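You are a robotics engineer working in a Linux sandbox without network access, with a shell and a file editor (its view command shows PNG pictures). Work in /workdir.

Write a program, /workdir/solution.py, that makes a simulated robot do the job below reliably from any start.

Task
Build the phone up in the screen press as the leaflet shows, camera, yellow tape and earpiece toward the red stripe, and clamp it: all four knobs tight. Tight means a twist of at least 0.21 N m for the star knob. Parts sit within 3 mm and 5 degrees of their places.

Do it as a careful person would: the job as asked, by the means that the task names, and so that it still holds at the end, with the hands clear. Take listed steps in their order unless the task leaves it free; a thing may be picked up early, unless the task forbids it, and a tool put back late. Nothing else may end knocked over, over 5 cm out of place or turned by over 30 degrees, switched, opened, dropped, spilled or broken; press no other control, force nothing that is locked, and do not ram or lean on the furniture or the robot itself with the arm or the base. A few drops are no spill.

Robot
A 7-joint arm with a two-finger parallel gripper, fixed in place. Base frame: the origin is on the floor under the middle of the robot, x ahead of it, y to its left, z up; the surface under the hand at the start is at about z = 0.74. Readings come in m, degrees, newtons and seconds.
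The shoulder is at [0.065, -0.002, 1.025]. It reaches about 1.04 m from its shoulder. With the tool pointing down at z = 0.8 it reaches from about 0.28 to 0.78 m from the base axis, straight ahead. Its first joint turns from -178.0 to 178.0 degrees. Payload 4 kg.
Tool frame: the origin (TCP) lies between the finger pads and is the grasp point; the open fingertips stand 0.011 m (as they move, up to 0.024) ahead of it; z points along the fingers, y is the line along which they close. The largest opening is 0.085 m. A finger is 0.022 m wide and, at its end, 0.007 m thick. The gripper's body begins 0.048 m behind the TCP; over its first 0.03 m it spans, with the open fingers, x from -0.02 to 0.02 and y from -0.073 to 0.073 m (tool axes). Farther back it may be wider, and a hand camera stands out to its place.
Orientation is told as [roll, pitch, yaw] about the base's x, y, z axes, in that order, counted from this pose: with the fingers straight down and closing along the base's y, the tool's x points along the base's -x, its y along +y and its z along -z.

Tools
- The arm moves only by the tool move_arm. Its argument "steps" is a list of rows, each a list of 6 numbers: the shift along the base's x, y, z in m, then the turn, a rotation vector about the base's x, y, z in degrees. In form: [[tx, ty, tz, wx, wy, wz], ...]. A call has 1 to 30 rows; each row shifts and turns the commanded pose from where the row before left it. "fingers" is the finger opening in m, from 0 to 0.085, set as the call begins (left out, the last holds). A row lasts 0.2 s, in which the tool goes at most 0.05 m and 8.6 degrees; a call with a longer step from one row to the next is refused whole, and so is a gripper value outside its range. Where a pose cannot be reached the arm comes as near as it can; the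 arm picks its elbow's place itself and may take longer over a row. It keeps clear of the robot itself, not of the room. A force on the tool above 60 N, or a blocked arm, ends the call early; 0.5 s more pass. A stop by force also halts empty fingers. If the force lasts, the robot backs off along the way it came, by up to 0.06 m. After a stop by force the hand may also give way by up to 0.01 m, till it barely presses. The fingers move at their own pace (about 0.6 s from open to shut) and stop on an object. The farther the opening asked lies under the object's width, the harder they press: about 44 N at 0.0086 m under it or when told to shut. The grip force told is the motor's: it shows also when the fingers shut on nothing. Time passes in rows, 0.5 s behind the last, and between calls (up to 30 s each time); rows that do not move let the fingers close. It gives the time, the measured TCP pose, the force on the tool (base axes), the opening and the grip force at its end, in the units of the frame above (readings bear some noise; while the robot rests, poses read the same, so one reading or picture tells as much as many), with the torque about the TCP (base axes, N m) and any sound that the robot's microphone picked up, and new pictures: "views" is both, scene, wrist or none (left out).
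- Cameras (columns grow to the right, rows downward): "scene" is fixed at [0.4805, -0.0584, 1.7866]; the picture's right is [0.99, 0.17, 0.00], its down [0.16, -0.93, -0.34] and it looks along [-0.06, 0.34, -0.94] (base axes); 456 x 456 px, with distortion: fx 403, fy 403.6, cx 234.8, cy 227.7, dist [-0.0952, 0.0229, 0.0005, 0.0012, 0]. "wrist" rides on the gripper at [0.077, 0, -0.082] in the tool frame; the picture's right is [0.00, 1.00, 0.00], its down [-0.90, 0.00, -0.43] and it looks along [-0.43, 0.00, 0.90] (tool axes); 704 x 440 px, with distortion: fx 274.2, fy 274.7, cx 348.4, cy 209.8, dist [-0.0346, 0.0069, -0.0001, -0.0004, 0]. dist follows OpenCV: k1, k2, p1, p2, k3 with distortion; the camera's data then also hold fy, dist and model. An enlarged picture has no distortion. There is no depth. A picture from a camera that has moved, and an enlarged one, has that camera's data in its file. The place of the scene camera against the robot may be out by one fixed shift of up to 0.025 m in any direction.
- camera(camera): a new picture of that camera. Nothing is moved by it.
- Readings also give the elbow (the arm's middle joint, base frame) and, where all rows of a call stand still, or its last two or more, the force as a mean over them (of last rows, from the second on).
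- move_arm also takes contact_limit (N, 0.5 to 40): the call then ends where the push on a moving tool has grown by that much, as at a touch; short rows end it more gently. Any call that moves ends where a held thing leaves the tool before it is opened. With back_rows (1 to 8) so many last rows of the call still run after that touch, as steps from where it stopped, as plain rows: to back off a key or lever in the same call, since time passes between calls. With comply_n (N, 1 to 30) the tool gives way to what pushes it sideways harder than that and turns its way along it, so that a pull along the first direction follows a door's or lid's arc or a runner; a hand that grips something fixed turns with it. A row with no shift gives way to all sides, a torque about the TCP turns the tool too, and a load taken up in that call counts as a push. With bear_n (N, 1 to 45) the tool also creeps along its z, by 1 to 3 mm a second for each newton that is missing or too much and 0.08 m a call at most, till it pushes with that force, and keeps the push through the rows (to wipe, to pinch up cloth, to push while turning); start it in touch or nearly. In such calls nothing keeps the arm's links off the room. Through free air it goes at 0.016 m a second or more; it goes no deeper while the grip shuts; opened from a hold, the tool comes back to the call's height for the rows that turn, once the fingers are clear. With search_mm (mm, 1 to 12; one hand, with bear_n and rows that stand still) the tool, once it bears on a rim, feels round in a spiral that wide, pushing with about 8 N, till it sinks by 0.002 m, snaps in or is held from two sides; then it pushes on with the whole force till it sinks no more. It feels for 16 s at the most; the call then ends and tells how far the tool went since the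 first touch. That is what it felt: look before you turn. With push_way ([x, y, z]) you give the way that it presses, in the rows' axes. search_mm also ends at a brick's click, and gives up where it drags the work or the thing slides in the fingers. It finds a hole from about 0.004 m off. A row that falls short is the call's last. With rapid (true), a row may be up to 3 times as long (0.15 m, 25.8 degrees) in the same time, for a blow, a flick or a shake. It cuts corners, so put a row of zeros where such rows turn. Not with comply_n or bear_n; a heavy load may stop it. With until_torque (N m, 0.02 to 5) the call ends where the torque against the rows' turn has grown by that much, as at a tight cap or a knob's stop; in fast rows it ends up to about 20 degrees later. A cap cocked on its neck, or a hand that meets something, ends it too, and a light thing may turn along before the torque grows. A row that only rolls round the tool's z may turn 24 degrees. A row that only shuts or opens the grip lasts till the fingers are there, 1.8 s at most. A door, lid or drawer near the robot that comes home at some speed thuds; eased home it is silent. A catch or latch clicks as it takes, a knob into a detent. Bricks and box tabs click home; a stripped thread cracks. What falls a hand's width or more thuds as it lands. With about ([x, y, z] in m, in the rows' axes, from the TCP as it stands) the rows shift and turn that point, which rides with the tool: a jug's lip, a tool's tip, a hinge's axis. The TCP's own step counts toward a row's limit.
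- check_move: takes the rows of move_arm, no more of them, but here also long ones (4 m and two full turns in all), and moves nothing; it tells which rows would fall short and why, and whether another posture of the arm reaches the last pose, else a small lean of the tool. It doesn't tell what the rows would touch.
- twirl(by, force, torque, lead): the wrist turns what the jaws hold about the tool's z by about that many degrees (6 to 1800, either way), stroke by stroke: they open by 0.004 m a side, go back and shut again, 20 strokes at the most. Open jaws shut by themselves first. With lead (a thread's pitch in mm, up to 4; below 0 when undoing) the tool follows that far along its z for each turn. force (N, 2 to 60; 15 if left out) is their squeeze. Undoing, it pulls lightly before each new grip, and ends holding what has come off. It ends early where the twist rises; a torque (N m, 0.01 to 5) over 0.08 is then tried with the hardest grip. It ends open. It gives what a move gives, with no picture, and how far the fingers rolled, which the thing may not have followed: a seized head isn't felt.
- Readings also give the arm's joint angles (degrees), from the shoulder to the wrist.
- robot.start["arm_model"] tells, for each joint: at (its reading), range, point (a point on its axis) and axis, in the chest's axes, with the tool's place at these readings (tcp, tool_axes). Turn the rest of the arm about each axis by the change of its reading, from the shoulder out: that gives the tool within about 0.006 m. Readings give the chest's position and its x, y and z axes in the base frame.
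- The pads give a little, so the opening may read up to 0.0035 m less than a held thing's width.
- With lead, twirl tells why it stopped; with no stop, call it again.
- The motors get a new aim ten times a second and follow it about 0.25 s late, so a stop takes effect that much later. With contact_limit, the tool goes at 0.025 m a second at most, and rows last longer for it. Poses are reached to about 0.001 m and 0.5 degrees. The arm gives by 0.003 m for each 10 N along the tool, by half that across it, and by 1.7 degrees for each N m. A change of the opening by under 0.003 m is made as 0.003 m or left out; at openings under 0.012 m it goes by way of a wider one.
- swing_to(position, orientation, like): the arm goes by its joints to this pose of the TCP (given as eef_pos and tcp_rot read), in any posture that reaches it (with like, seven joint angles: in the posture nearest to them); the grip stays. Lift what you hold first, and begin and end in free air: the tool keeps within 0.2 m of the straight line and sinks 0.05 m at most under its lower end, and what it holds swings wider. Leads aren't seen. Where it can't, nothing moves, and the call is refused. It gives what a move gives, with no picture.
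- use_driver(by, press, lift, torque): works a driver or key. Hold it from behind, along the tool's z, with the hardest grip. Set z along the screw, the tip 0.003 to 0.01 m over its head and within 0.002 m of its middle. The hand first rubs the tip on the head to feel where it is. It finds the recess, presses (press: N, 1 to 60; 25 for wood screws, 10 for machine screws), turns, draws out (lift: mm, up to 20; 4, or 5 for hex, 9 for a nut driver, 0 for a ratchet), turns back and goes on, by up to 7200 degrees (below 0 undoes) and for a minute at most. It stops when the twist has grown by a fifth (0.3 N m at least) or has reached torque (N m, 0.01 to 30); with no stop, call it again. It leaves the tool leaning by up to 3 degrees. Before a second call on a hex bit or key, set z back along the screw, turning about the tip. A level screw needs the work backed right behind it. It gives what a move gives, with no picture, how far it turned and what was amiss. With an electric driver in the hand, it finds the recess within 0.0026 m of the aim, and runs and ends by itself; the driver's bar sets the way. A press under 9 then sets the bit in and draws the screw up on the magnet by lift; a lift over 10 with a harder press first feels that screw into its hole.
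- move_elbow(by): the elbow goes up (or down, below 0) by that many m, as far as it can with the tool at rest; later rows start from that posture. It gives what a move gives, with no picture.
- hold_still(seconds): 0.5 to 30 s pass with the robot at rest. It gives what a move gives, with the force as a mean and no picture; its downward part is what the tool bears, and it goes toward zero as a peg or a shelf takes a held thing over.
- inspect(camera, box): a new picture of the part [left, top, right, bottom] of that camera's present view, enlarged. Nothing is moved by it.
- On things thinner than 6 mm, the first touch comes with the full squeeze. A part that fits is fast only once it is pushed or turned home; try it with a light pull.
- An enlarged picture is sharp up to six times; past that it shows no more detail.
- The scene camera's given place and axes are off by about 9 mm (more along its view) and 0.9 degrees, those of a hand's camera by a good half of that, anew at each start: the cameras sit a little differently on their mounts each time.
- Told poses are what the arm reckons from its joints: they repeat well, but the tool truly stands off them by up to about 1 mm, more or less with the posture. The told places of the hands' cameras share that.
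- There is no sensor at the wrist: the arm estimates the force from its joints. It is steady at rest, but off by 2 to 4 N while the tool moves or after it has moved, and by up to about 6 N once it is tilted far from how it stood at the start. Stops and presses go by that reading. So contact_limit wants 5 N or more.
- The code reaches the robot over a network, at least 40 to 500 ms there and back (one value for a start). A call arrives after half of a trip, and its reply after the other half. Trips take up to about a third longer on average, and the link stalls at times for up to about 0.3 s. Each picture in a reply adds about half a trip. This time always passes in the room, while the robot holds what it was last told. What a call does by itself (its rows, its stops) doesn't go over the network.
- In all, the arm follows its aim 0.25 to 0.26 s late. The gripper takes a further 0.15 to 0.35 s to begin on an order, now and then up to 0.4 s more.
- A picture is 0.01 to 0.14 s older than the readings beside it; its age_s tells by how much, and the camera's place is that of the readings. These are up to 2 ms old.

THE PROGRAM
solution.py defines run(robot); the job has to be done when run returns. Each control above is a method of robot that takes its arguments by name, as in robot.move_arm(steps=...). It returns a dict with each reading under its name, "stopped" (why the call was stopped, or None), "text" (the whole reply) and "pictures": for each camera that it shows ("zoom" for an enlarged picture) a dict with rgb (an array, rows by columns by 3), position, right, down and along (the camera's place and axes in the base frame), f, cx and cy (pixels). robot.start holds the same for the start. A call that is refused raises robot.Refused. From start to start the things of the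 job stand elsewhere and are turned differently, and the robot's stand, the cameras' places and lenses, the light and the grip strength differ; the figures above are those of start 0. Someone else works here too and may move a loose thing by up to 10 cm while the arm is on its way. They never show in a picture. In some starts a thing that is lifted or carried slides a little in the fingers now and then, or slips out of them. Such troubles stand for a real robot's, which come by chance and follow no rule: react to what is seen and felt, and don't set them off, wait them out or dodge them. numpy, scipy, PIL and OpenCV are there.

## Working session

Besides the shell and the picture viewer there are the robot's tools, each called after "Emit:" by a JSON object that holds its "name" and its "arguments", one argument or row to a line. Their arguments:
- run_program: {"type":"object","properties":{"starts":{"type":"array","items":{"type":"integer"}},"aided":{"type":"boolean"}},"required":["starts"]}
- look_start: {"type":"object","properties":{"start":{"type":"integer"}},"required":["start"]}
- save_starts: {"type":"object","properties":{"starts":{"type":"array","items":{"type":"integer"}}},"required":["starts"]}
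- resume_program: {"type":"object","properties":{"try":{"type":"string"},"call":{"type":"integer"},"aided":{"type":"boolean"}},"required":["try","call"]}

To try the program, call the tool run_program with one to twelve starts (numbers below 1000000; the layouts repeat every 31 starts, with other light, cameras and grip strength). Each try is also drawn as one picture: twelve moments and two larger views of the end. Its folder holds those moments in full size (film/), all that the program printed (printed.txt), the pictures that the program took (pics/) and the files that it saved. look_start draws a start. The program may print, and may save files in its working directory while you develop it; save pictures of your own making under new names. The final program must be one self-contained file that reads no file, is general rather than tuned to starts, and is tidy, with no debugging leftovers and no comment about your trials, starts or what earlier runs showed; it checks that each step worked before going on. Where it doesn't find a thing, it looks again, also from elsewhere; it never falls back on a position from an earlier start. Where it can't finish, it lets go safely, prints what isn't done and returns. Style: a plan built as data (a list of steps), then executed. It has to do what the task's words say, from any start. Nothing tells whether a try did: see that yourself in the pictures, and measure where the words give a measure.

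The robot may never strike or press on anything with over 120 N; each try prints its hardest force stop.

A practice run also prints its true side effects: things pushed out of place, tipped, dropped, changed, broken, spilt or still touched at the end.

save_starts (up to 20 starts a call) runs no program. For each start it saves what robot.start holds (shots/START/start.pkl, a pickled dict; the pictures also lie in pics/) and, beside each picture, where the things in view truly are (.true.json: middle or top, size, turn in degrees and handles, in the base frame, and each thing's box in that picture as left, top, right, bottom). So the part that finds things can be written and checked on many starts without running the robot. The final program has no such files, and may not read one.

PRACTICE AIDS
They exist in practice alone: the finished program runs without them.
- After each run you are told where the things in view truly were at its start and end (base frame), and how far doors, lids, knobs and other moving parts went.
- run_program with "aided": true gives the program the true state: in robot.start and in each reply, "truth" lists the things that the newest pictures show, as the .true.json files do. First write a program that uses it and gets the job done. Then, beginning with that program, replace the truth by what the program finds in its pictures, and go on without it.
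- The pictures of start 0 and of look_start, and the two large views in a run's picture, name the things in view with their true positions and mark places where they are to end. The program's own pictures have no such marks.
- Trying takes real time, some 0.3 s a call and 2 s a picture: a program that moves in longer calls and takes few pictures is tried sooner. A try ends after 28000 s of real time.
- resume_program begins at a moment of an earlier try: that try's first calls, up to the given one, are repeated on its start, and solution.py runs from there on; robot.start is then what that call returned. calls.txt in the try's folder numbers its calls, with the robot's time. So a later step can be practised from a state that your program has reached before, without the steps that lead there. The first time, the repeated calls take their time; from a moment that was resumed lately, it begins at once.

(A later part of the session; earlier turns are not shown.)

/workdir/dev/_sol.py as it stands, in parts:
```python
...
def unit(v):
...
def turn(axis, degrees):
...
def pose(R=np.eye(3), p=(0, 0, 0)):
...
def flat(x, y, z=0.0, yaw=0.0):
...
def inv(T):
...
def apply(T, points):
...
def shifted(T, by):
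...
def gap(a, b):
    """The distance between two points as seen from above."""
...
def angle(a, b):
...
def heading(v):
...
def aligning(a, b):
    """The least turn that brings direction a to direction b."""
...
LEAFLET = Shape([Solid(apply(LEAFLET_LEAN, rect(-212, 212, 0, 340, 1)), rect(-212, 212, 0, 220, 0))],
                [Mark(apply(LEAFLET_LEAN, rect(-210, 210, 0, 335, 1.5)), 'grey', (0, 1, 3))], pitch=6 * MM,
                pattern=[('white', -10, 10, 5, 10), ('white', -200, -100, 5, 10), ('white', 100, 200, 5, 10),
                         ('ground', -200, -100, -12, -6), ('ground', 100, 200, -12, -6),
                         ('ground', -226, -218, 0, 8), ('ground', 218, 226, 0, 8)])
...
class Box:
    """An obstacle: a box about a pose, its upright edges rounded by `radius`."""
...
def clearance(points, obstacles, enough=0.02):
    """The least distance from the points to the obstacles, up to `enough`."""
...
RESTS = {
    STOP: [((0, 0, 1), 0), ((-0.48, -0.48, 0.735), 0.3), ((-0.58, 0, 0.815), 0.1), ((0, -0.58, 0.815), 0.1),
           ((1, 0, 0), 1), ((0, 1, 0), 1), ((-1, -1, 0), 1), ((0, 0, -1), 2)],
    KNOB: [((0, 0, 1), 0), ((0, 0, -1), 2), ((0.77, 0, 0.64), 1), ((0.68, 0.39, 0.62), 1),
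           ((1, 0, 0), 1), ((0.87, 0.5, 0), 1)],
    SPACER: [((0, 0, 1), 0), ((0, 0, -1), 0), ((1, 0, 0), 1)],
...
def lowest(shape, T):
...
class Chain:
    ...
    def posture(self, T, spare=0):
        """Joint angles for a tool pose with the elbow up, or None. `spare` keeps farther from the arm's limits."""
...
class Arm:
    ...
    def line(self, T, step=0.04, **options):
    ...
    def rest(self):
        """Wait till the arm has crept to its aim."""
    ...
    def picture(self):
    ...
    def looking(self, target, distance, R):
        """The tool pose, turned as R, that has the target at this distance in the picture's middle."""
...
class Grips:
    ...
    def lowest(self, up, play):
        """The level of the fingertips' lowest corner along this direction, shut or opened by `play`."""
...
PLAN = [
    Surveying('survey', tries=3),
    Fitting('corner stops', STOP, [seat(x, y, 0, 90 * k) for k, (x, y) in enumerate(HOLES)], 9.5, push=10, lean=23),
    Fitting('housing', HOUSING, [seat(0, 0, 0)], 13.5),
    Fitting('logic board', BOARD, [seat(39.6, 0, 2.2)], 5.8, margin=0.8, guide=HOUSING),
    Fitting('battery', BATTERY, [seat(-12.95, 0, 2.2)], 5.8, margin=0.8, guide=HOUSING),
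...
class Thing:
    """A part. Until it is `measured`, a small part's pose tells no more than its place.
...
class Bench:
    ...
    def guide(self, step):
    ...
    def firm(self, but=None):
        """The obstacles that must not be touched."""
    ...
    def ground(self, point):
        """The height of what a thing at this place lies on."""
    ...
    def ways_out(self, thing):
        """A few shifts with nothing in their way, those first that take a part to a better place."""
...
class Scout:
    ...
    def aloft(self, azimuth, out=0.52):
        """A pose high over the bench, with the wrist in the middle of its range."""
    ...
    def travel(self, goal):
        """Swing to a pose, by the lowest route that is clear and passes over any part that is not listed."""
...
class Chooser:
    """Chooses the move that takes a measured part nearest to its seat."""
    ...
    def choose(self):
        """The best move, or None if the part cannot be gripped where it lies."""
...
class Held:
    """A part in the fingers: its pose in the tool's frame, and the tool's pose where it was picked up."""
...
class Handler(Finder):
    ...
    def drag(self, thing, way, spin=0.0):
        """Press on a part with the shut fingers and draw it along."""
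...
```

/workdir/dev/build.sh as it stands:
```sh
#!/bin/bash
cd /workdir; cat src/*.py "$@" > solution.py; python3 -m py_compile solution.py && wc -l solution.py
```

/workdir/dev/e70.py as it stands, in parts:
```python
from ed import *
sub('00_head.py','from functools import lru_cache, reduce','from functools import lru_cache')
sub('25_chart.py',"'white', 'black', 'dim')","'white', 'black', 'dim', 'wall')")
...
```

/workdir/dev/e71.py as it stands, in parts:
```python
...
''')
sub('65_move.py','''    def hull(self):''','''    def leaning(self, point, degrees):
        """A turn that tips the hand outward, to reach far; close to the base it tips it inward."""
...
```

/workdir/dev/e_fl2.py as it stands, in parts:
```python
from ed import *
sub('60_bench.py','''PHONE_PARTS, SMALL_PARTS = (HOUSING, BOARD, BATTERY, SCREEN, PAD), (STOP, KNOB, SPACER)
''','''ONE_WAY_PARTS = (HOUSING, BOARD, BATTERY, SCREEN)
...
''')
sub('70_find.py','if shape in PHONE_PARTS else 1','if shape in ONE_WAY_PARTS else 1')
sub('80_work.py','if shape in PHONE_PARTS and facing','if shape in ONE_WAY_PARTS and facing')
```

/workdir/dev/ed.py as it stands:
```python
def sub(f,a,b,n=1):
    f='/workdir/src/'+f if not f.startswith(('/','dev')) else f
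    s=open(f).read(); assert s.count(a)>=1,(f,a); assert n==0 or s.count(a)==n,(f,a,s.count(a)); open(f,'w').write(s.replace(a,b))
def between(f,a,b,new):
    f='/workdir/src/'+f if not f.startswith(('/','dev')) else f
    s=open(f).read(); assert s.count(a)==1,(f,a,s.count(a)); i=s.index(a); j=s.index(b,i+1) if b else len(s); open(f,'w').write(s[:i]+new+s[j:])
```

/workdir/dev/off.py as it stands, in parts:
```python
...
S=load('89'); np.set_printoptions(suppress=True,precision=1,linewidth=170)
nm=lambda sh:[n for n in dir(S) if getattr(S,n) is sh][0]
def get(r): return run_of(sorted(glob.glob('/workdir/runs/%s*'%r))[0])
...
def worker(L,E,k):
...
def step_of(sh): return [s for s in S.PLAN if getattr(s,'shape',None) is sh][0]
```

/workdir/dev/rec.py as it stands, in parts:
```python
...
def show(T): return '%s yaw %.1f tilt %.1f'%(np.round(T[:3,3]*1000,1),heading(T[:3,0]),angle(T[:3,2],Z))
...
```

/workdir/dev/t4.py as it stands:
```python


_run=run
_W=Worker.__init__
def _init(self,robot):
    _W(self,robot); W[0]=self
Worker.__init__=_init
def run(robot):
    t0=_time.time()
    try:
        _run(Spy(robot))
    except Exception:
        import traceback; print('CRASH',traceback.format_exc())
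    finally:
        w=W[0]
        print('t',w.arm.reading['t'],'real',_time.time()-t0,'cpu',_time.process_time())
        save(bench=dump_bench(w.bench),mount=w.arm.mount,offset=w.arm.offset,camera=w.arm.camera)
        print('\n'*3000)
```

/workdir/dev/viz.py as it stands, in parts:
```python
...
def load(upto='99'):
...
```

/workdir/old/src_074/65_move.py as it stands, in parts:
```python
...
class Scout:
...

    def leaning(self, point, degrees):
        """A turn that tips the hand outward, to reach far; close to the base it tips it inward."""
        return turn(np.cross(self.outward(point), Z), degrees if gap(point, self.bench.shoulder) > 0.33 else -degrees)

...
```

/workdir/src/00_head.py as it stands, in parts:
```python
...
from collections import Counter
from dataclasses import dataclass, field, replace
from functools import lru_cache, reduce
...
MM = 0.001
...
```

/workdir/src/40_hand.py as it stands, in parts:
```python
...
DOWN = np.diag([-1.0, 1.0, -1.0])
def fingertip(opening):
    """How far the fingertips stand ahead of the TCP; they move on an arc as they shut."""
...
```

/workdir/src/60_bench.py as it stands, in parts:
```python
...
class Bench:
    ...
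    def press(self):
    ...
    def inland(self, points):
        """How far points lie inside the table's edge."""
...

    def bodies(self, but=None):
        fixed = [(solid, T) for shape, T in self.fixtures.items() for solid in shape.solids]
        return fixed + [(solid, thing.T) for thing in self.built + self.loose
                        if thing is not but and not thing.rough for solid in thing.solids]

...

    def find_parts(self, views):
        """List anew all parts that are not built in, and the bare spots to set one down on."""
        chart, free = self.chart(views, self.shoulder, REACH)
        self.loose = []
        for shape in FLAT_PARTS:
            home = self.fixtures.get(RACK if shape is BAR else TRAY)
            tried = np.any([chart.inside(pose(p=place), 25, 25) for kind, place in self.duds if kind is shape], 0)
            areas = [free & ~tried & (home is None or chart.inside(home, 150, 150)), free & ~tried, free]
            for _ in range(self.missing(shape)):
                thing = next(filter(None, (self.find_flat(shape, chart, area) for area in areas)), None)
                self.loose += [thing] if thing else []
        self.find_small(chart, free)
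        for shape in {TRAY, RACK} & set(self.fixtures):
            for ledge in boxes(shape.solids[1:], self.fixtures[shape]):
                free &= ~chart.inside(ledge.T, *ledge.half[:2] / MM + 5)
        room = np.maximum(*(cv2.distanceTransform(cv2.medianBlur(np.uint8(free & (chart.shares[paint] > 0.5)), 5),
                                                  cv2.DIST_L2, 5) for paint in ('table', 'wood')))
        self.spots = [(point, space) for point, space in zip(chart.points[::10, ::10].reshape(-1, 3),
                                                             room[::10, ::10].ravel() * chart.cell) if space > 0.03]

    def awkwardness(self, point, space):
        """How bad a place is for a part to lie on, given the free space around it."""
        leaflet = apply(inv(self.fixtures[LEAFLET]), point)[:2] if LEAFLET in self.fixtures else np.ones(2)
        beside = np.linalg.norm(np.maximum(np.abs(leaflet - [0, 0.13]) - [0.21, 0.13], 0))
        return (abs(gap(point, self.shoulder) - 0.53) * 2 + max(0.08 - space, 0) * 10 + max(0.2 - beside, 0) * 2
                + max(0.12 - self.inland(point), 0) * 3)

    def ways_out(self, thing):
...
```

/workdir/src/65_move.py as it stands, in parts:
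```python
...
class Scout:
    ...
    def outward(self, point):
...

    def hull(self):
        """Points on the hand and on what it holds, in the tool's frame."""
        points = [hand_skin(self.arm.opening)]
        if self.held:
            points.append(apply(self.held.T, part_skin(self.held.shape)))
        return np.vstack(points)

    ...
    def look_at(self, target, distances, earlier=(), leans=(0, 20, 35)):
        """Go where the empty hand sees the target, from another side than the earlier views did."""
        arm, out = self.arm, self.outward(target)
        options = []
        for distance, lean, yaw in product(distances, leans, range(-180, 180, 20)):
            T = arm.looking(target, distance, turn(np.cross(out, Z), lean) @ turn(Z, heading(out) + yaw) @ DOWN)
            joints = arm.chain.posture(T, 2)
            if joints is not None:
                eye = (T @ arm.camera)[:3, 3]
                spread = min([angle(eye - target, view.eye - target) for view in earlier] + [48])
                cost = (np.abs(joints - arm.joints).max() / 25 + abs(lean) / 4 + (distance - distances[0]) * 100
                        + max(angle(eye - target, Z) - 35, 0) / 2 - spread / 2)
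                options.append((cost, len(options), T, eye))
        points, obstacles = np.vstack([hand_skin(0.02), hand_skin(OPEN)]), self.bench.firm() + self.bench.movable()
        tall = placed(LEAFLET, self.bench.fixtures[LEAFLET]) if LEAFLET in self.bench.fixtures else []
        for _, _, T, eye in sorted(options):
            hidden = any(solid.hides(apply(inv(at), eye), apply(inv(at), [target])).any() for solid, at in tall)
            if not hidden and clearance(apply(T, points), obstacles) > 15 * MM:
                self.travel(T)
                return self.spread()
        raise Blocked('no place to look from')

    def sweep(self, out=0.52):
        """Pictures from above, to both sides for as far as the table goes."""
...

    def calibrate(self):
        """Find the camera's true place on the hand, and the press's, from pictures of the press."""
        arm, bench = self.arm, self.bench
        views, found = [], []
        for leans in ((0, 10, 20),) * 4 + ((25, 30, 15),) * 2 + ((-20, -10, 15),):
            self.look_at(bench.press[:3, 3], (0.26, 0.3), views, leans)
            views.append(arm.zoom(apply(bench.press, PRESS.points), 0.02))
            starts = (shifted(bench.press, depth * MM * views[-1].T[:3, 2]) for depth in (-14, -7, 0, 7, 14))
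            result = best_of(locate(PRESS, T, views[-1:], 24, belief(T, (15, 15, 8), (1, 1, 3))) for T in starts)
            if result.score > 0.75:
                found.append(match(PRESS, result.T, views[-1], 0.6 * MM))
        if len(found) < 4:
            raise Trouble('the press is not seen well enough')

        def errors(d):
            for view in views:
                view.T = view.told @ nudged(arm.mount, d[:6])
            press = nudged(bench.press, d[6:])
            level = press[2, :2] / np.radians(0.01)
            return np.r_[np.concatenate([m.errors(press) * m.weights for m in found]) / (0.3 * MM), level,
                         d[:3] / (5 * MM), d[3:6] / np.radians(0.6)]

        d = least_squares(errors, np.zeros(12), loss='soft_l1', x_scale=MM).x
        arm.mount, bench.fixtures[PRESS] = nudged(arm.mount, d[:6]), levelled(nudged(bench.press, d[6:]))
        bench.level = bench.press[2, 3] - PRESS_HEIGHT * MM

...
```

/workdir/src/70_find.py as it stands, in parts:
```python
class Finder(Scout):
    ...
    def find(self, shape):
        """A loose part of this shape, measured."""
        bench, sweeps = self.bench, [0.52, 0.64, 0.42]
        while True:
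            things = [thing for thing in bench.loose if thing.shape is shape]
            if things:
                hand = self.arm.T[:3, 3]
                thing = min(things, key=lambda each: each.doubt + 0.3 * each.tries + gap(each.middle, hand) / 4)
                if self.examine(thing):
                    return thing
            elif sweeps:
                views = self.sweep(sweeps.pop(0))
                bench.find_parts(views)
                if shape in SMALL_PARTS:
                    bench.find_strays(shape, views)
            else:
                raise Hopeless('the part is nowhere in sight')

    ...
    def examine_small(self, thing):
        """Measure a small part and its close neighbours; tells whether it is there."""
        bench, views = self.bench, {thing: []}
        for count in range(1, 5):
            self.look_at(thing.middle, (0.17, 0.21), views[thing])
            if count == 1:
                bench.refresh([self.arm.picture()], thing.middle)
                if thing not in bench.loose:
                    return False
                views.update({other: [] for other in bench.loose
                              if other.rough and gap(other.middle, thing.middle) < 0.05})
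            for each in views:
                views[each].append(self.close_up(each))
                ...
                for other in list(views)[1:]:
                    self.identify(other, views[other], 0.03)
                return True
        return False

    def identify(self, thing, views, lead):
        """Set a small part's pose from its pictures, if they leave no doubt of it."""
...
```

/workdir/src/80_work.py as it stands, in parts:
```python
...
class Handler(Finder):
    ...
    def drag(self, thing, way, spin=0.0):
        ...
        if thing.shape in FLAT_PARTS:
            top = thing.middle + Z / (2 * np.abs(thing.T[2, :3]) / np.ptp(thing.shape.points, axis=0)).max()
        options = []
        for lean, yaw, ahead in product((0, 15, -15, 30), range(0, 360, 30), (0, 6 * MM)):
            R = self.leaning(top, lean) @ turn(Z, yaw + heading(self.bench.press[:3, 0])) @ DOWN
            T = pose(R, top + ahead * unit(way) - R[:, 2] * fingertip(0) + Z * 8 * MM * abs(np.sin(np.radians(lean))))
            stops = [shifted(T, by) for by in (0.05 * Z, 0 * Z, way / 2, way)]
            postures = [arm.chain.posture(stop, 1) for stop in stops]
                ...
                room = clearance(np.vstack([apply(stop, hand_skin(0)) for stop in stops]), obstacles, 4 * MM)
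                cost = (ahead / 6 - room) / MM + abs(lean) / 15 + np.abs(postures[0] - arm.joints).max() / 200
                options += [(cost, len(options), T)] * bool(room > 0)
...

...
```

```bash
cd /workdir/dev; cat > e_lf.py <<'E'
from ed import *
sub('60_bench.py','''    def awkwardness(self, point, space):
        """How bad a place is for a part to lie on, given the free space around it."""
        leaflet = apply(inv(self.fixtures[LEAFLET]), point)[:2] if LEAFLET in self.fixtures else np.ones(2)
        beside = np.linalg.norm(np.maximum(np.abs(leaflet - [0, 0.13]) - [0.21, 0.13], 0))
        return (abs(gap(point, self.shoulder) - 0.53) * 2 + max(0.08 - space, 0) * 10 + max(0.2 - beside, 0) * 2
                + max(0.12 - self.inland(point), 0) * 3)
''','''    def awkwardness(self, point, space):
        """How bad a place is for a part to lie on, given the free space around it."""
        return (abs(gap(point, self.shoulder) - 0.53) * 2 + max(0.08 - space, 0) * 10
                + max(0.2 - self.off_leaflet(point), 0) * 2 + max(0.12 - self.inland(point), 0) * 3)
''')
sub('60_bench.py','''    def bodies(self, but=None):''','''    def off_leaflet(self, point):
        """How far a place is from where the leaflet stands."""
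        place = apply(inv(self.fixtures[LEAFLET]), point)[:2] if LEAFLET in self.fixtures else np.ones(2)
        return np.linalg.norm(np.maximum(np.abs(place - [0, 0.13]) - [0.21, 0.13], 0))

    def bodies(self, but=None):''')
sub('60_bench.py','''    def find_parts(self, views):''','''    def strike_doubles(self, thing):
        """Strike off the other entries that stand for the same part."""
        self.loose = [other for other in self.loose if other is thing or other.shape is not thing.shape
                      or np.linalg.norm(other.middle - thing.middle) > 8 * MM]

    def find_parts(self, views):''')
between('65_move.py','    def leaning(self','    def hull(self','''    def leanings(self, point, leans):
        """Turns that tip the hand over a place, each with its angle.

        The hand tips outward, to reach far, but inward close to the base. By the leaflet it also rolls aside.
        """
        out, way = self.outward(point), 1 if gap(point, self.bench.shoulder) > 0.33 else -1
        rolls = (0, 20, -20, 35, -35) if self.bench.off_leaflet(point) < 0.1 else (0,)
        return [(turn(out, roll) @ turn(np.cross(out, Z), way * lean), np.hypot(lean, roll))
                for lean, roll in product(leans, rolls)]

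''')
sub('65_move.py','''        for distance, lean, yaw in product(distances, leans, range(-180, 180, 20)):
            T = arm.looking(target, distance, self.leaning(target, lean) @ turn(Z, azimuth + yaw) @ DOWN)
''','''        for distance, (tip, lean), yaw in product(distances, self.leanings(target, leans), range(-180, 180, 20)):
            T = arm.looking(target, distance, tip @ turn(Z, azimuth + yaw) @ DOWN)
''')
sub('65_move.py','/ 25 + abs(lean) / 4 +','/ 25 + lean / 4 +')
sub('65_move.py','''    def calibrate(self):''','''    def peer(self):
        """Pictures of the table along the leaflet's sides, which a sweep does not show."""
        views = []
        for side in (-0.24, 0.24) if LEAFLET in self.bench.fixtures else ():
            with suppress(Blocked):
                self.look_at(apply(self.bench.fixtures[LEAFLET], [side, 0.15, 0]), (0.3, 0.36))
                views.append(self.arm.picture())
        return views

    def calibrate(self):''')
sub('70_find.py','views = self.sweep(sweeps.pop(0))','views = self.sweep(sweeps.pop(0)) + self.peer()')
sub('70_find.py','''                    self.identify(other, views[other], 0.03)
''','''                    self.identify(other, views[other], 0.03)
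                bench.strike_doubles(thing)
''')
sub('80_work.py','''        for lean, yaw, ahead in product((0, 15, -15, 30), range(0, 360, 30), (0, 6 * MM)):
            R = self.leaning(top, lean) @ turn(Z, yaw + heading(self.bench.press[:3, 0])) @ DOWN
            T = pose(R, top + ahead * unit(way) - R[:, 2] * fingertip(0) + Z * 8 * MM * abs(np.sin(np.radians(lean))))
''','''        for (tip, lean), yaw, ahead in product(self.leanings(top, (0, 15, -15, 30)), range(0, 360, 30), (0, 6 * MM)):
            R = tip @ turn(Z, yaw + heading(self.bench.press[:3, 0])) @ DOWN
            T = pose(R, top + ahead * unit(way) - R[:, 2] * fingertip(0) + Z * 8 * MM * np.sin(np.radians(lean)))
''')
sub('80_work.py','/ MM + abs(lean) / 15 +','/ MM + lean / 15 +')
sub('00_head.py','from dataclasses','from contextlib import suppress\nfrom dataclasses')
E
python3 e_lf.py; cd ..; grep -n "leaning(" src/*.py dev/t*.py dev/rec.py; cat src/00_head.py; cat src/40_hand.py; grep -n "REACH" src/25_chart.py src/00_head.py src/10*.py
```

```text
"""Build the phone up in the screen press and clamp it.

The job is a list of steps (PLAN). Every step finds its part with the hand camera, fits a
model of it to the pictures, grips it, measures how it sits in the fingers, sets it in and
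looks at the result. A part that cannot be set in as it lies is first set down another way
round, or drawn into the open; one that is lost is looked for again.

Lengths are in metres and angles in degrees; shapes are given in mm. A pose is a 4 x 4 matrix.
"""
from collections import Counter
from contextlib import suppress
from dataclasses import dataclass, field, replace
from functools import lru_cache
from itertools import product

import cv2
import numpy as np
from scipy.optimize import least_squares
from scipy.spatial import ConvexHull
from scipy.spatial.transform import Rotation

MM = 0.001
X, Y, Z = np.eye(3)
TABLE_LEVEL, REACH = 0.74, 0.98


class Trouble(Exception):
    """A step did not work out."""


class Slip(Trouble):
    """The part has left the fingers."""


class Blocked(Trouble):
    """The arm cannot get to a place."""


class Hopeless(Trouble):
    """Trying again would not help."""


# ---------------------------------------------------------------- the hand, and what is in its way

DOWN = np.diag([-1.0, 1.0, -1.0])


def fingertip(opening):
    """How far the fingertips stand ahead of the TCP; they move on an arc as they shut."""
    return np.sqrt(0.0575 ** 2 - (opening / 2 - 0.0057) ** 2) - 0.033


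@lru_cache(maxsize=None)
def _hand_solids(opening):
    face, tip = opening / 2, fingertip(opening * MM) / MM
    solids = []
    for side in (-1, 1):
        pad = [(face, tip), (face + 7.5, tip), (face + 7.5, tip - 38), (face, tip - 38)]
        links = [(face, tip - 36), (face + 12, tip - 36), (face + 33, tip - 43), (face + 35, tip - 51),
                 (72, -68), (72, -92), (min(face, 20), -92)]
        for outline, half in ((pad, 11), (links, 19)):
            solids.append(Solid(np.array([(x, side * y, z) for y, z in outline for x in (-half, half)]) * MM))
    return solids + [block(-20, 20, -40, 40, -92, -48)]


def hand_solids(opening):
    """Finger, links, finger, links and palm, in the tool's frame."""
    return _hand_solids(round(opening / MM * 2) / 2)


WRIST = [Solid(circle(0, 0, 30, -62, 12), circle(0, 0, 44, -80, 12), circle(0, 0, 46, -320, 12)),
         block(40, 104, -26, 26, -118, -68), block(-72, -30, -24, 24, -125, -72),
         block(30, 90, -50, 50, -175, -135)]


def skin(solid, pitch):
    """Points all over a solid's surface."""
    points = []
    for corners in solid.points[ConvexHull(solid.points).simplices]:
        n = int(np.ceil(np.linalg.norm(corners - np.roll(corners, 1, 0), axis=1).max() / pitch))
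        shares = np.array([(i, j, n - i - j) for i in range(n + 1) for j in range(n + 1 - i)]) / n
        points.append(shares @ corners)
    points = np.vstack([solid.points] + points)
    keep = np.unique(np.round(points / pitch), axis=0, return_index=True)[1]
    return np.vstack([solid.points, points[keep]])


@lru_cache(maxsize=None)
def _hand_skin(opening):
    pitches = [3 * MM, 7 * MM, 3 * MM, 7 * MM, 9 * MM]
    return np.vstack([skin(s, p) for s, p in zip(_hand_solids(opening), pitches)]
                     + [skin(s, 14 * MM) for s in WRIST])


def hand_skin(opening):
    return _hand_skin(round(opening / MM))


@lru_cache(maxsize=None)
def part_skin(shape):
    return np.vstack([skin(solid, 3 * MM) for solid in shape.solids])


@dataclass
class Box:
    """An obstacle: a box about a pose, its upright edges rounded by `radius`."""
    T: np.ndarray
    half: np.ndarray
    radius: float = 0.0

    def distance(self, points):
        over = np.abs((points - self.T[:3, 3]) @ self.T[:3, :3]) - self.half
        a, b = over[:, 0] + self.radius, over[:, 1] + self.radius
        side = np.hypot(np.maximum(a, 0), np.maximum(b, 0)) + np.minimum(np.maximum(a, b), 0) - self.radius
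        up = over[:, 2]
        return np.hypot(np.maximum(side, 0), np.maximum(up, 0)) + np.minimum(np.maximum(side, up), 0)


def boxes(solids, T):
    """Obstacles for solids at a pose."""
    result = []
    for solid in solids:
        low, high = solid.points.min(0), solid.points.max(0)
        half = (high - low) / 2
        widest = np.linalg.norm(solid.points[:, :2] - (low + high)[:2] / 2, axis=1).max()
        radius = half[:2].min() if widest < 1.05 * half[:2].max() and half[:2].min() > 0.8 * widest else 0.0
        result.append(Box(T @ pose(p=(low + high) / 2), half, radius))
    return result


def clearance(points, obstacles, enough=0.02):
    """The least distance from the points to the obstacles, up to `enough`."""
    low, high, least = points.min(0), points.max(0), enough
    for box in obstacles:
        span = np.abs(box.T[:3, :3]) @ box.half + max(least, 0)
        a, b = box.T[:3, 3] - span, box.T[:3, 3] + span
        if (a < high).all() and (b > low).all():
            near = points[points[:, 2] < b[2]]
            least = min(least, box.distance(near).min())
    return least


src/00_head.py:24:TABLE_LEVEL, REACH = 0.74, 0.98
```

```bash
cd /workdir; cat > dev/fe.py <<'E'
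"""feasibility of hard places, with a stand-in for the robot"""
import sys,re,types; sys.path.insert(0,'dev')
from off import *
lay=pickle.load(open('dev/lay.pkl','rb')); L,E=get('074_start59')
seed=int(sys.argv[1]); N=int(sys.argv[2]); kind=sys.argv[3]; rng=np.random.default_rng(seed)
def make(n):
    w=worker(L,E,316); b=w.bench; l=lay[n]; b.level=l['level']; b.fixtures={getattr(S,k):v for k,v in l['fix'].items()}
    P=b.press; b.walls=[S.Box(*x) for x in l['walls']]
    mid=S.apply(P,[0.1,0.17,0]); b.outline=l['outline'] if isinstance(l['outline'],tuple) and np.shape(l['outline'][0])==(4,4) else (S.flat(*mid[:2],b.level,S.heading(P[:3,0])),np.array([.7,.35]))
    b.spots=pickle.load(open(l['run']+'/extra.pkl','rb'))['bench']['spots']; b.loose=[]; b.built=[]
    a=w.arm
    def swing(T,j): a.T=a.aim=T; a.joints=j; return True
    def fingers(o): a.opening=o
    a.swing,a.fingers=swing,fingers; a.line=lambda T,*x,**k: swing(T,a.chain.posture(T) if a.chain.posture(T) is not None else a.joints)
    a.rows=lambda *x,**k: True
    T=w.aloft(S.heading(P[:3,3])); swing(T,a.chain.posture(T)); a.opening=0.085
    return w
def build_upto(w,step):
    for st in S.PLAN[1:]:
        if st is step: break
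        w.bench.built+=[S.Thing(st.shape,w.bench.guide(st).T@T,True) for T in st.seats]
def trial(n,shape,p,up,yaw):
    w=make(n); b=w.bench; a=w.arm; step=step_of(shape); build_upto(w,step)
    R=S.turn(S.Z,yaw)@S.aligning(S.unit(up),S.Z); T=S.pose(R,p-R@shape.middle); T=S.shifted(T,S.Z*(b.ground(p)-S.lowest(shape,T)[2]))
    th=S.Thing(shape,T,True); b.loose=[th]; out=''
    for attempt in range(4):
        V=[]
        try:
            for k in range(2):
                w.look_at(th.middle,(0.17,0.21),V); V.append(types.SimpleNamespace(eye=(a.T@a.camera)[:3,3]))
        except S.Trouble as e: return out+'FAIL look %d %s'%(len(V),e)
        sp=S.angle(V[0].eye-th.middle,V[1].eye-th.middle); out+='spread %.0f%s '%(sp,' LOW' if sp<20 else '')
        m=S.Chooser(a.chain,b,th,step).choose()
        if m: break
        way=b.ways_out(th)[0]
        try: w.drag(th,way)
        except S.Trouble as e: return out+'FAIL drag %s'%e
        th.T=S.shifted(th.T,way); out+='drag '
    else: return out+'FAIL no grip'
    G=th.T@m.grip
    try:
        a.fingers(m.width+m.play); w.travel(G@S.pose(p=-S.APPROACH*S.Z))
        a.line(S.shifted(G,0.03*S.Z)); a.opening=m.width; b.loose=[]; w.held=S.Held(th,S.inv(m.grip),m.width,G)
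        lift=S.clearance(S.apply(a.T,w.hull()),b.firm()); 
        if lift<0.001: out+='LIFT %.1f '%(lift*1e3)
        if a.chain.posture(a.T) is None: out+='LIFTREACH '
        w.travel((m.gate if m.final else S.shifted(m.goal,0.02*S.Z))@m.grip)
    except S.Trouble as e: return out+'FAIL travel %s held=%s'%(e,bool(w.held))
    return out+'lean %.0f %s'%(S.angle(G[:3,2],-S.Z),'seat' if m.final else 'down')
if __name__=='__main__':
  if seed==0: print('L28',trial(28,S.SPACER,np.array([.834,-.265,.745]),(0,0,1),0),flush=True)
  done=0
  while done<N:
    n=rng.choice(list(lay)); w=make(n); b=w.bench; r,t=0.335*np.sqrt(rng.random()),rng.random()*2*np.pi
    p=S.apply(b.press,[0.215+r*np.cos(t),r*np.sin(t)-0.0,0]); p[2]=b.level+0.005; q=S.apply(S.inv(b.press),p); f=S.apply(S.inv(b.fixtures[S.LEAFLET]),p)
    off=np.linalg.norm(np.maximum(np.abs(f[:2]-[0,0.11])-[0.212,0.11],0)); rs=S.gap(p,b.shoulder)
    if q[1]<-0.175 or off<0.025 or f[1]>0.2 or (abs(q[0])<0.125 and abs(q[1])<0.085): continue
    if not {'leaf':off<0.07,'far':rs>0.84,'near':rs<0.33}[kind]: continue
    shape=[S.SPACER,S.KNOB,S.STOP][rng.integers(3)]; rest=S.RESTS[shape]; up=rest[0][0] if shape is not S.STOP else rest[rng.integers(len(rest))][0]
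    t0=time.time(); res=trial(n,shape,p,up,rng.random()*360); done+=1
    print('L%d %s up%s p%s leaf%s rs %.2f: %s (%.0fs)'%(n,nm(shape),up,np.round(p[:2]*1e3),np.round(f[:2]*1e3),rs,res,time.time()-t0),flush=True)
E
(timeout 400 python3 dev/fe.py 1 25 far > dev/fe1.txt 2>&1 &); timeout 400 python3 dev/fe.py 0 45 leaf > dev/fe0.txt 2>&1; cat dev/fe0.txt dev/fe1.txt | cut -c1-170
```

```text
L28 spread 45 lean 45 down
L7 SPACER up(0, 0, 1) p[550. 427.] leaf[-105.  -26.] rs 0.65: spread 48 lean 0 seat (2s)
L4 STOP up(0, 0, -1) p[773. 315.] leaf[262.  -0.] rs 0.78: spread 52 lean 30 down (1s)
L17 SPACER up(0, 0, 1) p[611. 321.] leaf[219. -35.] rs 0.64: spread 48 lean 0 seat (3s)
L12 SPACER up(0, 0, 1) p[717. 318.] leaf[259.  45.] rs 0.73: spread 52 lean 5 seat (1s)
L27 KNOB up(0, 0, 1) p[779. -82.] leaf[259.  46.] rs 0.72: spread 52 lean 5 down (2s)
L5 SPACER up(0, 0, 1) p[491. 466.] leaf[ 58. -60.] rs 0.64: spread 48 lean 0 seat (2s)
L18 KNOB up(0, 0, 1) p[879. 256.] leaf[237.  88.] rs 0.86: spread 41 drag spread 43 lean 45 down (12s)
L19 KNOB up(0, 0, 1) p[445. 593.] leaf[-85. -28.] rs 0.71: spread 48 lean 0 seat (1s)
L2 SPACER up(0, 0, 1) p[737. 307.] leaf[282.  37.] rs 0.74: spread 52 lean 5 seat (0s)
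L26 SPACER up(0, 0, 1) p[772. 381.] leaf[223. -42.] rs 0.81: spread 50 lean 15 seat (1s)
L14 STOP up(-0.48, -0.48, 0.735) p[643. 477.] leaf[149. -28.] rs 0.75: spread 52 lean 23 seat (2s)
L17 KNOB up(0, 0, 1) p[678. 332.] leaf[257.  21.] rs 0.70: spread 48 lean 0 seat (1s)
L20 KNOB up(0, 0, 1) p[611. 353.] leaf[ 73. -65.] rs 0.65: spread 48 lean 0 seat (1s)
L19 STOP up(-0.48, -0.48, 0.735) p[776. 454.] leaf[248. 107.] rs 0.85: spread 42 drag spread 49 lean 29 down (1s)
L19 SPACER up(0, 0, 1) p[781. 434.] leaf[265.  95.] rs 0.84: spread 45 lean 30 down (1s)
L17 SPACER up(0, 0, 1) p[443. 488.] leaf[-18. -39.] rs 0.62: spread 48 lean 0 seat (3s)
L6 KNOB up(0, 0, 1) p[714. 416.] leaf[238.  33.] rs 0.78: spread 52 lean 40 down (13s)
L0 SPACER up(0, 0, 1) p[596. 447.] leaf[ 78. -65.] rs 0.70: spread 48 lean 0 seat (3s)
L16 KNOB up(0, 0, 1) p[501. 491.] leaf[-59. -25.] rs 0.66: spread 48 lean 0 seat (1s)
L17 STOP up(-0.48, -0.48, 0.735) p[739. 395.] leaf[255. 109.] rs 0.79: spread 44 drag spread 49 drag spread 52 drag spread 46 lean 29 down (4s)
L4 STOP up(0, 1, 0) p[589. 417.] leaf[ 58. -51.] rs 0.67: spread 48 lean 45 down (0s)
L5 STOP up(1, 0, 0) p[668. 403.] leaf[240. -11.] rs 0.73: spread 52 lean 5 down (0s)
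L9 SPACER up(0, 0, 1) p[577. 552.] leaf[ 10. -42.] rs 0.76: spread 52 lean 5 seat (0s)
L2 SPACER up(0, 0, 1) p[540. 373.] leaf[102. -68.] rs 0.61: spread 48 lean 0 seat (3s)
L4 KNOB up(0, 0, 1) p[662. 326.] leaf[174. -68.] rs 0.68: spread 48 lean 0 seat (1s)
L11 KNOB up(0, 0, 1) p[623. 469.] leaf[-72. -26.] rs 0.73: spread 52 lean 5 down (1s)
L4 KNOB up(0, 0, 1) p[633. 362.] leaf[128. -61.] rs 0.68: spread 48 lean 0 seat (1s)
L14 STOP up(0, 0, 1) p[774. 489.] leaf[245.  62.] rs 0.87: spread 43 lean 45 down (1s)
L4 SPACER up(0, 0, 1) p[573. 421.] leaf[ 44. -59.] rs 0.66: spread 48 lean 0 seat (3s)
L21 KNOB up(0, 0, 1) p[477. 451.] leaf[ 78. -56.] rs 0.61: spread 48 lean 0 seat (1s)
L10 SPACER up(0, 0, 1) p[586. 421.] leaf[ 39. -27.] rs 0.67: spread 48 lean 0 seat (2s)
L20 SPACER up(0, 0, 1) p[636. 367.] leaf[ 84. -39.] rs 0.68: spread 48 lean 0 seat (3s)
L9 SPACER up(0, 0, 1) p[544. 588.] leaf[-39. -40.] rs 0.76: spread 52 lean 10 seat (1s)
L28 SPACER up(0, 0, 1) p[693.  53.] leaf[-34. -47.] rs 0.64: spread 48 lean 0 seat (2s)
L16 SPACER up(0, 0, 1) p[822. 321.] leaf[279. 104.] rs 0.83: spread 48 lean 25 down (1s)
L30 SPACER up(0, 0, 1) p[578. 436.] leaf[-252.  -13.] rs 0.68: spread 48 lean 0 seat (3s)
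L16 STOP up(-1, -1, 0) p[689. 252.] leaf[244. -41.] rs 0.68: spread 48 lean 20 down (2s)
L20 SPACER up(0, 0, 1) p[791. 294.] leaf[248.   9.] rs 0.79: spread 52 lean 15 seat (1s)
L26 KNOB up(0, 0, 1) p[544. 538.] leaf[-53. -32.] rs 0.72: spread 52 lean 5 down (1s)
L2 STOP up(-1, -1, 0) p[521. 416.] leaf[ 58. -55.] rs 0.62: spread 48 lean 10 down (0s)
L6 STOP up(0, 0, -1) p[635. 354.] leaf[210. -64.] rs 0.68: spread 48 lean 30 down (1s)
L4 KNOB up(0, 0, 1) p[760. 337.] leaf[238.   7.] rs 0.78: spread 52 lean 25 down (2s)
L30 KNOB up(0, 0, 1) p[705. 399.] leaf[-121.  -30.] rs 0.76: spread 52 lean 10 down (1s)
L8 SPACER up(0, 0, 1) p[702. 383.] leaf[257.  39.] rs 0.75: spread 52 lean 10 seat (1s)
L28 SPACER up(0, 0, 1) p[ 842. -299.] leaf[273. 179.] rs 0.84: spread 37 lean 25 down (2s)
L16 KNOB up(0, 0, 1) p[914. 207.] leaf[426.  99.] rs 0.88: spread 42 lean 30 down (2s)
L11 STOP up(0, -0.58, 0.815) p[900. 155.] leaf[ 318. -177.] rs 0.85: spread 49 lean 25 down (1s)
L20 SPACER up(0, 0, 1) p[951. 192.] leaf[436.  37.] rs 0.91: spread 42 lean 35 down (1s)
L18 SPACER up(0, 0, 1) p[921. 211.] leaf[299.  91.] rs 0.89: spread 49 lean 35 down (1s)
L7 SPACER up(0, 0, 1) p[887. 234.] leaf[281.  21.] rs 0.86: spread 53 lean 25 down (1s)
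L9 SPACER up(0, 0, 1) p[824. 402.] leaf[290.  26.] rs 0.86: spread 49 lean 25 down (1s)
L18 STOP up(0, -0.58, 0.815) p[891. 247.] leaf[252.  92.] rs 0.87: spread 48 drag spread 43 lean 27 seat (6s)
L15 SPACER up(0, 0, 1) p[914. 354.] leaf[334. 131.] rs 0.92: spread 42 lean 40 down (1s)
L11 STOP up(0, 0, 1) p[908. 222.] leaf[ 295. -114.] rs 0.88: spread 42 lean 40 down (1s)
L13 SPACER up(0, 0, 1) p[898. 124.] leaf[444.  13.] rs 0.85: spread 48 lean 25 down (1s)
L29 KNOB up(0, 0, 1) p[812. 465.] leaf[251. 114.] rs 0.88: spread 43 lean 45 down (2s)
L0 SPACER up(0, 0, 1) p[863. 362.] leaf[306.  99.] rs 0.88: spread 49 lean 30 down (1s)
L14 STOP up(1, 0, 0) p[873. 379.] leaf[390.  37.] rs 0.90: spread 42 lean 45 down (0s)
L9 STOP up(-0.58, 0, 0.815) p[910. 290.] leaf[431.   7.] rs 0.90: spread 42 lean 50 down (0s)
L18 STOP up(-0.58, 0, 0.815) p[914. -29.] leaf[478. -69.] rs 0.85: spread 46 lean 25 down (0s)
L20 KNOB up(0, 0, 1) p[902. 233.] leaf[372.  35.] rs 0.87: spread 42 lean 30 down (1s)
L8 STOP up(-0.48, -0.48, 0.735) p[818. 399.] leaf[327. 132.] rs 0.86: spread 49 lean 34 seat (1s)
L30 KNOB up(0, 0, 1) p[879. 374.] leaf[ 54. -28.] rs 0.90: spread 49 lean 35 down (1s)
L0 STOP up(0, 1, 0) p[888. 311.] leaf[361.  88.] rs 0.88: spread 42 lean 40 down (0s)
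L13 STOP up(1, 0, 0) p[915. 101.] leaf[472.   7.] rs 0.86: spread 42 lean 30 down (0s)
L3 STOP up(-0.48, -0.48, 0.735) p[930. 183.] leaf[484. -11.] rs 0.89: spread 42 lean 31 down (0s)
L21 KNOB up(0, 0, 1) p[872. 268.] leaf[470. 134.] rs 0.86: spread 42 lean 25 down (1s)
L16 KNOB up(0, 0, 1) p[875. 324.] leaf[312. 147.] rs 0.88: spread 42 lean 35 down (1s)
L9 STOP up(-0.58, 0, 0.815) p[863. 390.] leaf[327.  45.] rs 0.89: spread 42 lean 30 seat (0s)
L26 KNOB up(0, 0, 1) p[883. 240.] leaf[ 392. -101.] rs 0.86: spread 45 lean 25 down (1s)
```

```bash
cd /workdir; (timeout 900 python3 dev/fe.py 2 220 leaf > dev/fe0.txt 2>&1 &) ; (timeout 900 bash -c "python3 dev/fe.py 3 60 near > dev/fe1.txt 2>&1; python3 dev/fe.py 4 120 far >> dev/fe1.txt 2>&1" &); grep -v '^$' runs/074_start1106/printed.txt | sed -n '/done: survey/,/done: corner/p' | grep -vE 'sight|settle|lower|measure' | cut -c1-170 | head -70
```

```text
done: survey
 examine_small #49 p16 STOP True [253.8 324.2 750. ] yaw 53.3 tilt 0.0
 choose #49 p16 w21+12 0>0 seat
 regard #60 p18 0.71 [ 0.35  0.23  0.    0.01  0.02 -0.09]
 pick #62 p18 op 20.7 grip 26
 regard #67 p19 0.68 [-0.19 -0.15  0.   -0.    0.04  0.03]
 regard #70 p21 0.63 [ 0.25 -0.02  0.   -0.    0.03  0.02]
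 regard #79 p23 0.75 [-0.01 -0.01  0.    0.    0.04 -0.04]
 let_go #79 [-65.5  32.9   0.6] yaw -89.7 tilt 0.1 F [0.6, -0.7, 3.4]
 inspect #92 p27 True
 examine_small #99 p30 STOP True [591.8 175.3 758. ] yaw -133.5 tilt 0.0
 choose #99 p30 w21+12 0>0 seat
 regard #110 p32 0.53 [ 0.11  0.23  0.   -0.   -0.    0.  ]
 pick #112 p32 op 20.7 grip 22
 regard #117 p33 0.74 [-0.06  0.06  0.    0.01  0.05 -0.09]
 regard #120 p35 0.71 [ 0.04 -0.    0.01  0.01  0.07 -0.11]
 regard #129 p37 SLID 0.81 [ 0.1   0.02  0.   -0.07 -2.16  0.22]
 let_go #129 [ 66.1 -32.4  -0. ] yaw 90.0 tilt 2.0 F [-0.3, -1.6, 2.4]
 inspect #141 p41 True
 examine_small #148 p44 STOP True [767.4  47.  750. ] yaw 156.4 tilt 0.0
 choose #148 p44 w21+12 0>0 seat
 regard #159 p46 0.99 [ 0.28  0.1  -0.   -0.01 -0.02  0.06]
 pick #161 p46 op 20.7 grip 22
 regard #166 p47 0.82 [-0.17 -0.05 -0.01 -0.01 -0.09  0.04]
 regard #171 p49 0.85 [ 0.01  0.01 -0.   -0.   -0.02  0.03]
 regard #181 p51 0.79 [ 0.07 -0.02  0.   -0.    0.01  0.02]
 let_go #181 [-65.7 -32.2   0.5] yaw 0.0 tilt 0.2 F [-0.6, -0.9, 5.6]
 inspect #193 p55 True
 examine_small #200 p58 STOP True [580.6 -62.8 749.2] yaw -10.8 tilt 35.4
 choose #200 p58 w21+12 50>15 seat
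 regard #214 p60 SLID 0.80 [-1.06  0.41  0.71  0.64 -6.75 -0.51]
 pick #216 p60 op 20.7 grip 23
corner stops: no clear way for the arm; trying again
 let_go #220 [ 425.2 -172.6  -11.2] yaw 35.3 tilt 28.7 F [0.3, 2.4, 0.3]
 put_back #223 p60 
 examine_small #234 p63 STOP True [580.6 -62.7 749.2] yaw -11.1 tilt 35.4
 choose #234 p63 w21+12 50>15 seat
 regard #248 p65 SLID 0.84 [-0.64  0.37  0.36  0.52 -6.83 -0.54]
 pick #250 p65 op 20.7 grip 23
corner stops: no clear way for the arm; trying again
 let_go #254 [ 425.1 -172.8  -10. ] yaw 34.6 tilt 28.6 F [0.0, 1.5, 0.4]
 put_back #257 p65 
 examine_small #268 p68 STOP True [580.6 -63.2 749.2] yaw -11.8 tilt 35.4
 choose #268 p68 w21+12 50>15 seat
 regard #282 p70 SLID 0.81 [-1.83  0.33  1.3   0.17 -5.6  -0.22]
 pick #284 p70 op 20.7 grip 22
corner stops: the part does not sit in the fingers as it should; trying again
 let_go #296 [ 421.4 -168.5   -2.9] yaw 33.9 tilt 6.5 F [0.5, 0.4, 1.0]
 put_back #299 p71 
 examine_small #310 p74 STOP True [579.4 -62.4 749.2] yaw -12.5 tilt 35.4
 choose #310 p74 w21+12 10>16 down [634.7  96.  759.8] yaw -6.6 tilt 44.5
 regard #321 p76 0.64 [-0.31  0.48  0.05  0.01 -0.03 -0.03]
 pick #323 p76 op 21.3 grip 26
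 regard #328 p77 0.61 [ 0.29 -0.03 -0.02  0.01 -0.06  0.02]
 let_go #330 [351.1 -22.    1.6] yaw 38.8 tilt 44.6 F [0.7, -2.0, 0.2]
 examine_small #342 p80 STOP True [635.6  94.2 757.3] yaw -8.5 tilt 35.4
 choose #342 p80 w21+12 45>10 seat
 regard #355 p82 0.71 [-0.48  0.27 -0.5   0.07 -0.05 -0.07]
 pick #357 p82 op 20.7 grip 27
 regard #361 p83 0.65 [-0.14  0.11 -0.03  0.03 -0.05 -0.12]
 regard #364 p85 0.55 [ 0.16 -0.04  0.03  0.02  0.05 -0.08]
 regard #374 p87 0.67 [-0.06  0.01 -0.01  0.02 -0.   -0.07]
 let_go #374 [65.7 33.   0.5] yaw -179.6 tilt 0.3 F [-0.5, -2.6, 5.3]
 inspect #386 p91 True
done: corner stops
```

```bash
cd /workdir; sleep 420; wc -l dev/fe?.txt; grep -hE "FAIL|LOW|LIFT|Error" dev/fe0.txt dev/fe1.txt | cut -c1-190; dev/build.sh dev/rec.py dev/t4.py
```

```text
  181 dev/fe0.txt
   66 dev/fe1.txt
  247 total
L30 STOP up(0, -0.58, 0.815) p[867. 340.] leaf[ 47. -63.] rs 0.88: spread 49 drag spread 43 drag spread 46 drag spread 49 drag FAIL no grip (3s)
L18 SPACER up(0, 0, 1) p[915. 261.] leaf[257. 119.] rs 0.89: spread 48 FAIL drag the hand has no room at the part (2s)
L20 STOP up(-1, -1, 0) p[858. 376.] leaf[245. 114.] rs 0.88: spread 31 FAIL drag the hand has no room at the part (1s)
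L2 STOP up(-0.58, 0, 0.815) p[801. 383.] leaf[266. 136.] rs 0.83: spread 37 drag spread 49 drag spread 52 drag spread 42 drag FAIL no grip (3s)
L18 SPACER up(0, 0, 1) p[730. 213.] leaf[173. -53.] rs 0.70: spread 48 drag spread 48 drag spread 48 FAIL drag the hand has no room at the part (21s)
L29 STOP up(-0.58, 0, 0.815) p[882. 479.] leaf[273. 181.] rs 0.95: spread 48 FAIL drag the hand has no room at the part (1s)
L9 KNOB up(0, 0, 1) p[828. 479.] leaf[239.  83.] rs 0.90: spread 48 FAIL drag the hand has no room at the part (4s)
L19 SPACER up(0, 0, 1) p[804. 481.] leaf[248. 145.] rs 0.89: spread 48 FAIL drag the hand has no room at the part (2s)
2660 solution.py
```

```bash
cd /workdir/dev; python3 - <<'E'
from ed import *
sub('80_work.py','''        options = []
        for (tip, lean), yaw, ahead in product(self.leanings(top, (0, 15, -15, 30)), range(0, 360, 30), (0, 6 * MM)):
''','''        options, tips = [], self.leanings(top, (0, 15, -15, 30, 40))
        for (tip, lean), yaw, ahead in product(tips, range(0, 360, 30), (0, 6 * MM)):
''')
E
cd ..; cat > dev/fe2.py <<'E'
import sys; sys.path.insert(0,'dev'); sys.argv=['','5','0','leaf']
from fe import *
for n,sh,up,p in [(18,'SPACER',(0,0,1),(915,261)),(20,'STOP',(-1,-1,0),(858,376)),(29,'STOP',(-.58,0,.815),(882,479)),(9,'KNOB',(0,0,1),(828,479)),(19,'SPACER',(0,0,1),(804,481)),(18,'SPACER',(0,0,1),(730,213))]:
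    q=np.r_[np.array(p)*1e-3,.745]; print(n,sh,p,np.round(S.apply(S.inv(lay[n]['fix']['RACK']),q)*1e3),trial(n,getattr(S,sh),q,up,30),flush=True)
E
python3 dev/fe2.py;  wc -l dev/fe?.txt; grep -hE "FAIL|LOW|LIFT|Error" dev/fe0.txt dev/fe1.txt | cut -c1-190 | tail -n +7
```

```text
18 SPACER (915, 261) [ 40. 306.   4.] spread 48 drag spread 49 lean 40 down
20 STOP (858, 376) [-81. 348.   5.] spread 31 drag spread 42 drag spread 46 drag spread 42 drag FAIL no grip
29 STOP (882, 479) [-36. 339.   5.] spread 48 FAIL drag the hand has no room at the part
9 KNOB (828, 479) [-72. 301.   6.] spread 48 drag spread 54 lean 40 down
19 SPACER (804, 481) [-41. 334.   5.] spread 48 drag spread 46 lean 45 down
18 SPACER (730, 213) [-55. 141.   4.] spread 48 drag spread 48 drag spread 48 FAIL drag the hand has no room at the part
  220 dev/fe0.txt
  114 dev/fe1.txt
  334 total
L9 KNOB up(0, 0, 1) p[828. 479.] leaf[239.  83.] rs 0.90: spread 48 FAIL drag the hand has no room at the part (4s)
L19 SPACER up(0, 0, 1) p[804. 481.] leaf[248. 145.] rs 0.89: spread 48 FAIL drag the hand has no room at the part (2s)
L18 SPACER up(0, 0, 1) p[928. 276.] leaf[254. 139.] rs 0.91: spread 37 FAIL drag the hand has no room at the part (1s)
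```

```bash
cd /workdir; pkill -f dev/fe.py; awk 'length>120' src/*.py; cp -r src old/src_075; dev/build.sh dev/rec.py dev/t4.py
```

```text
2660 solution.py
```

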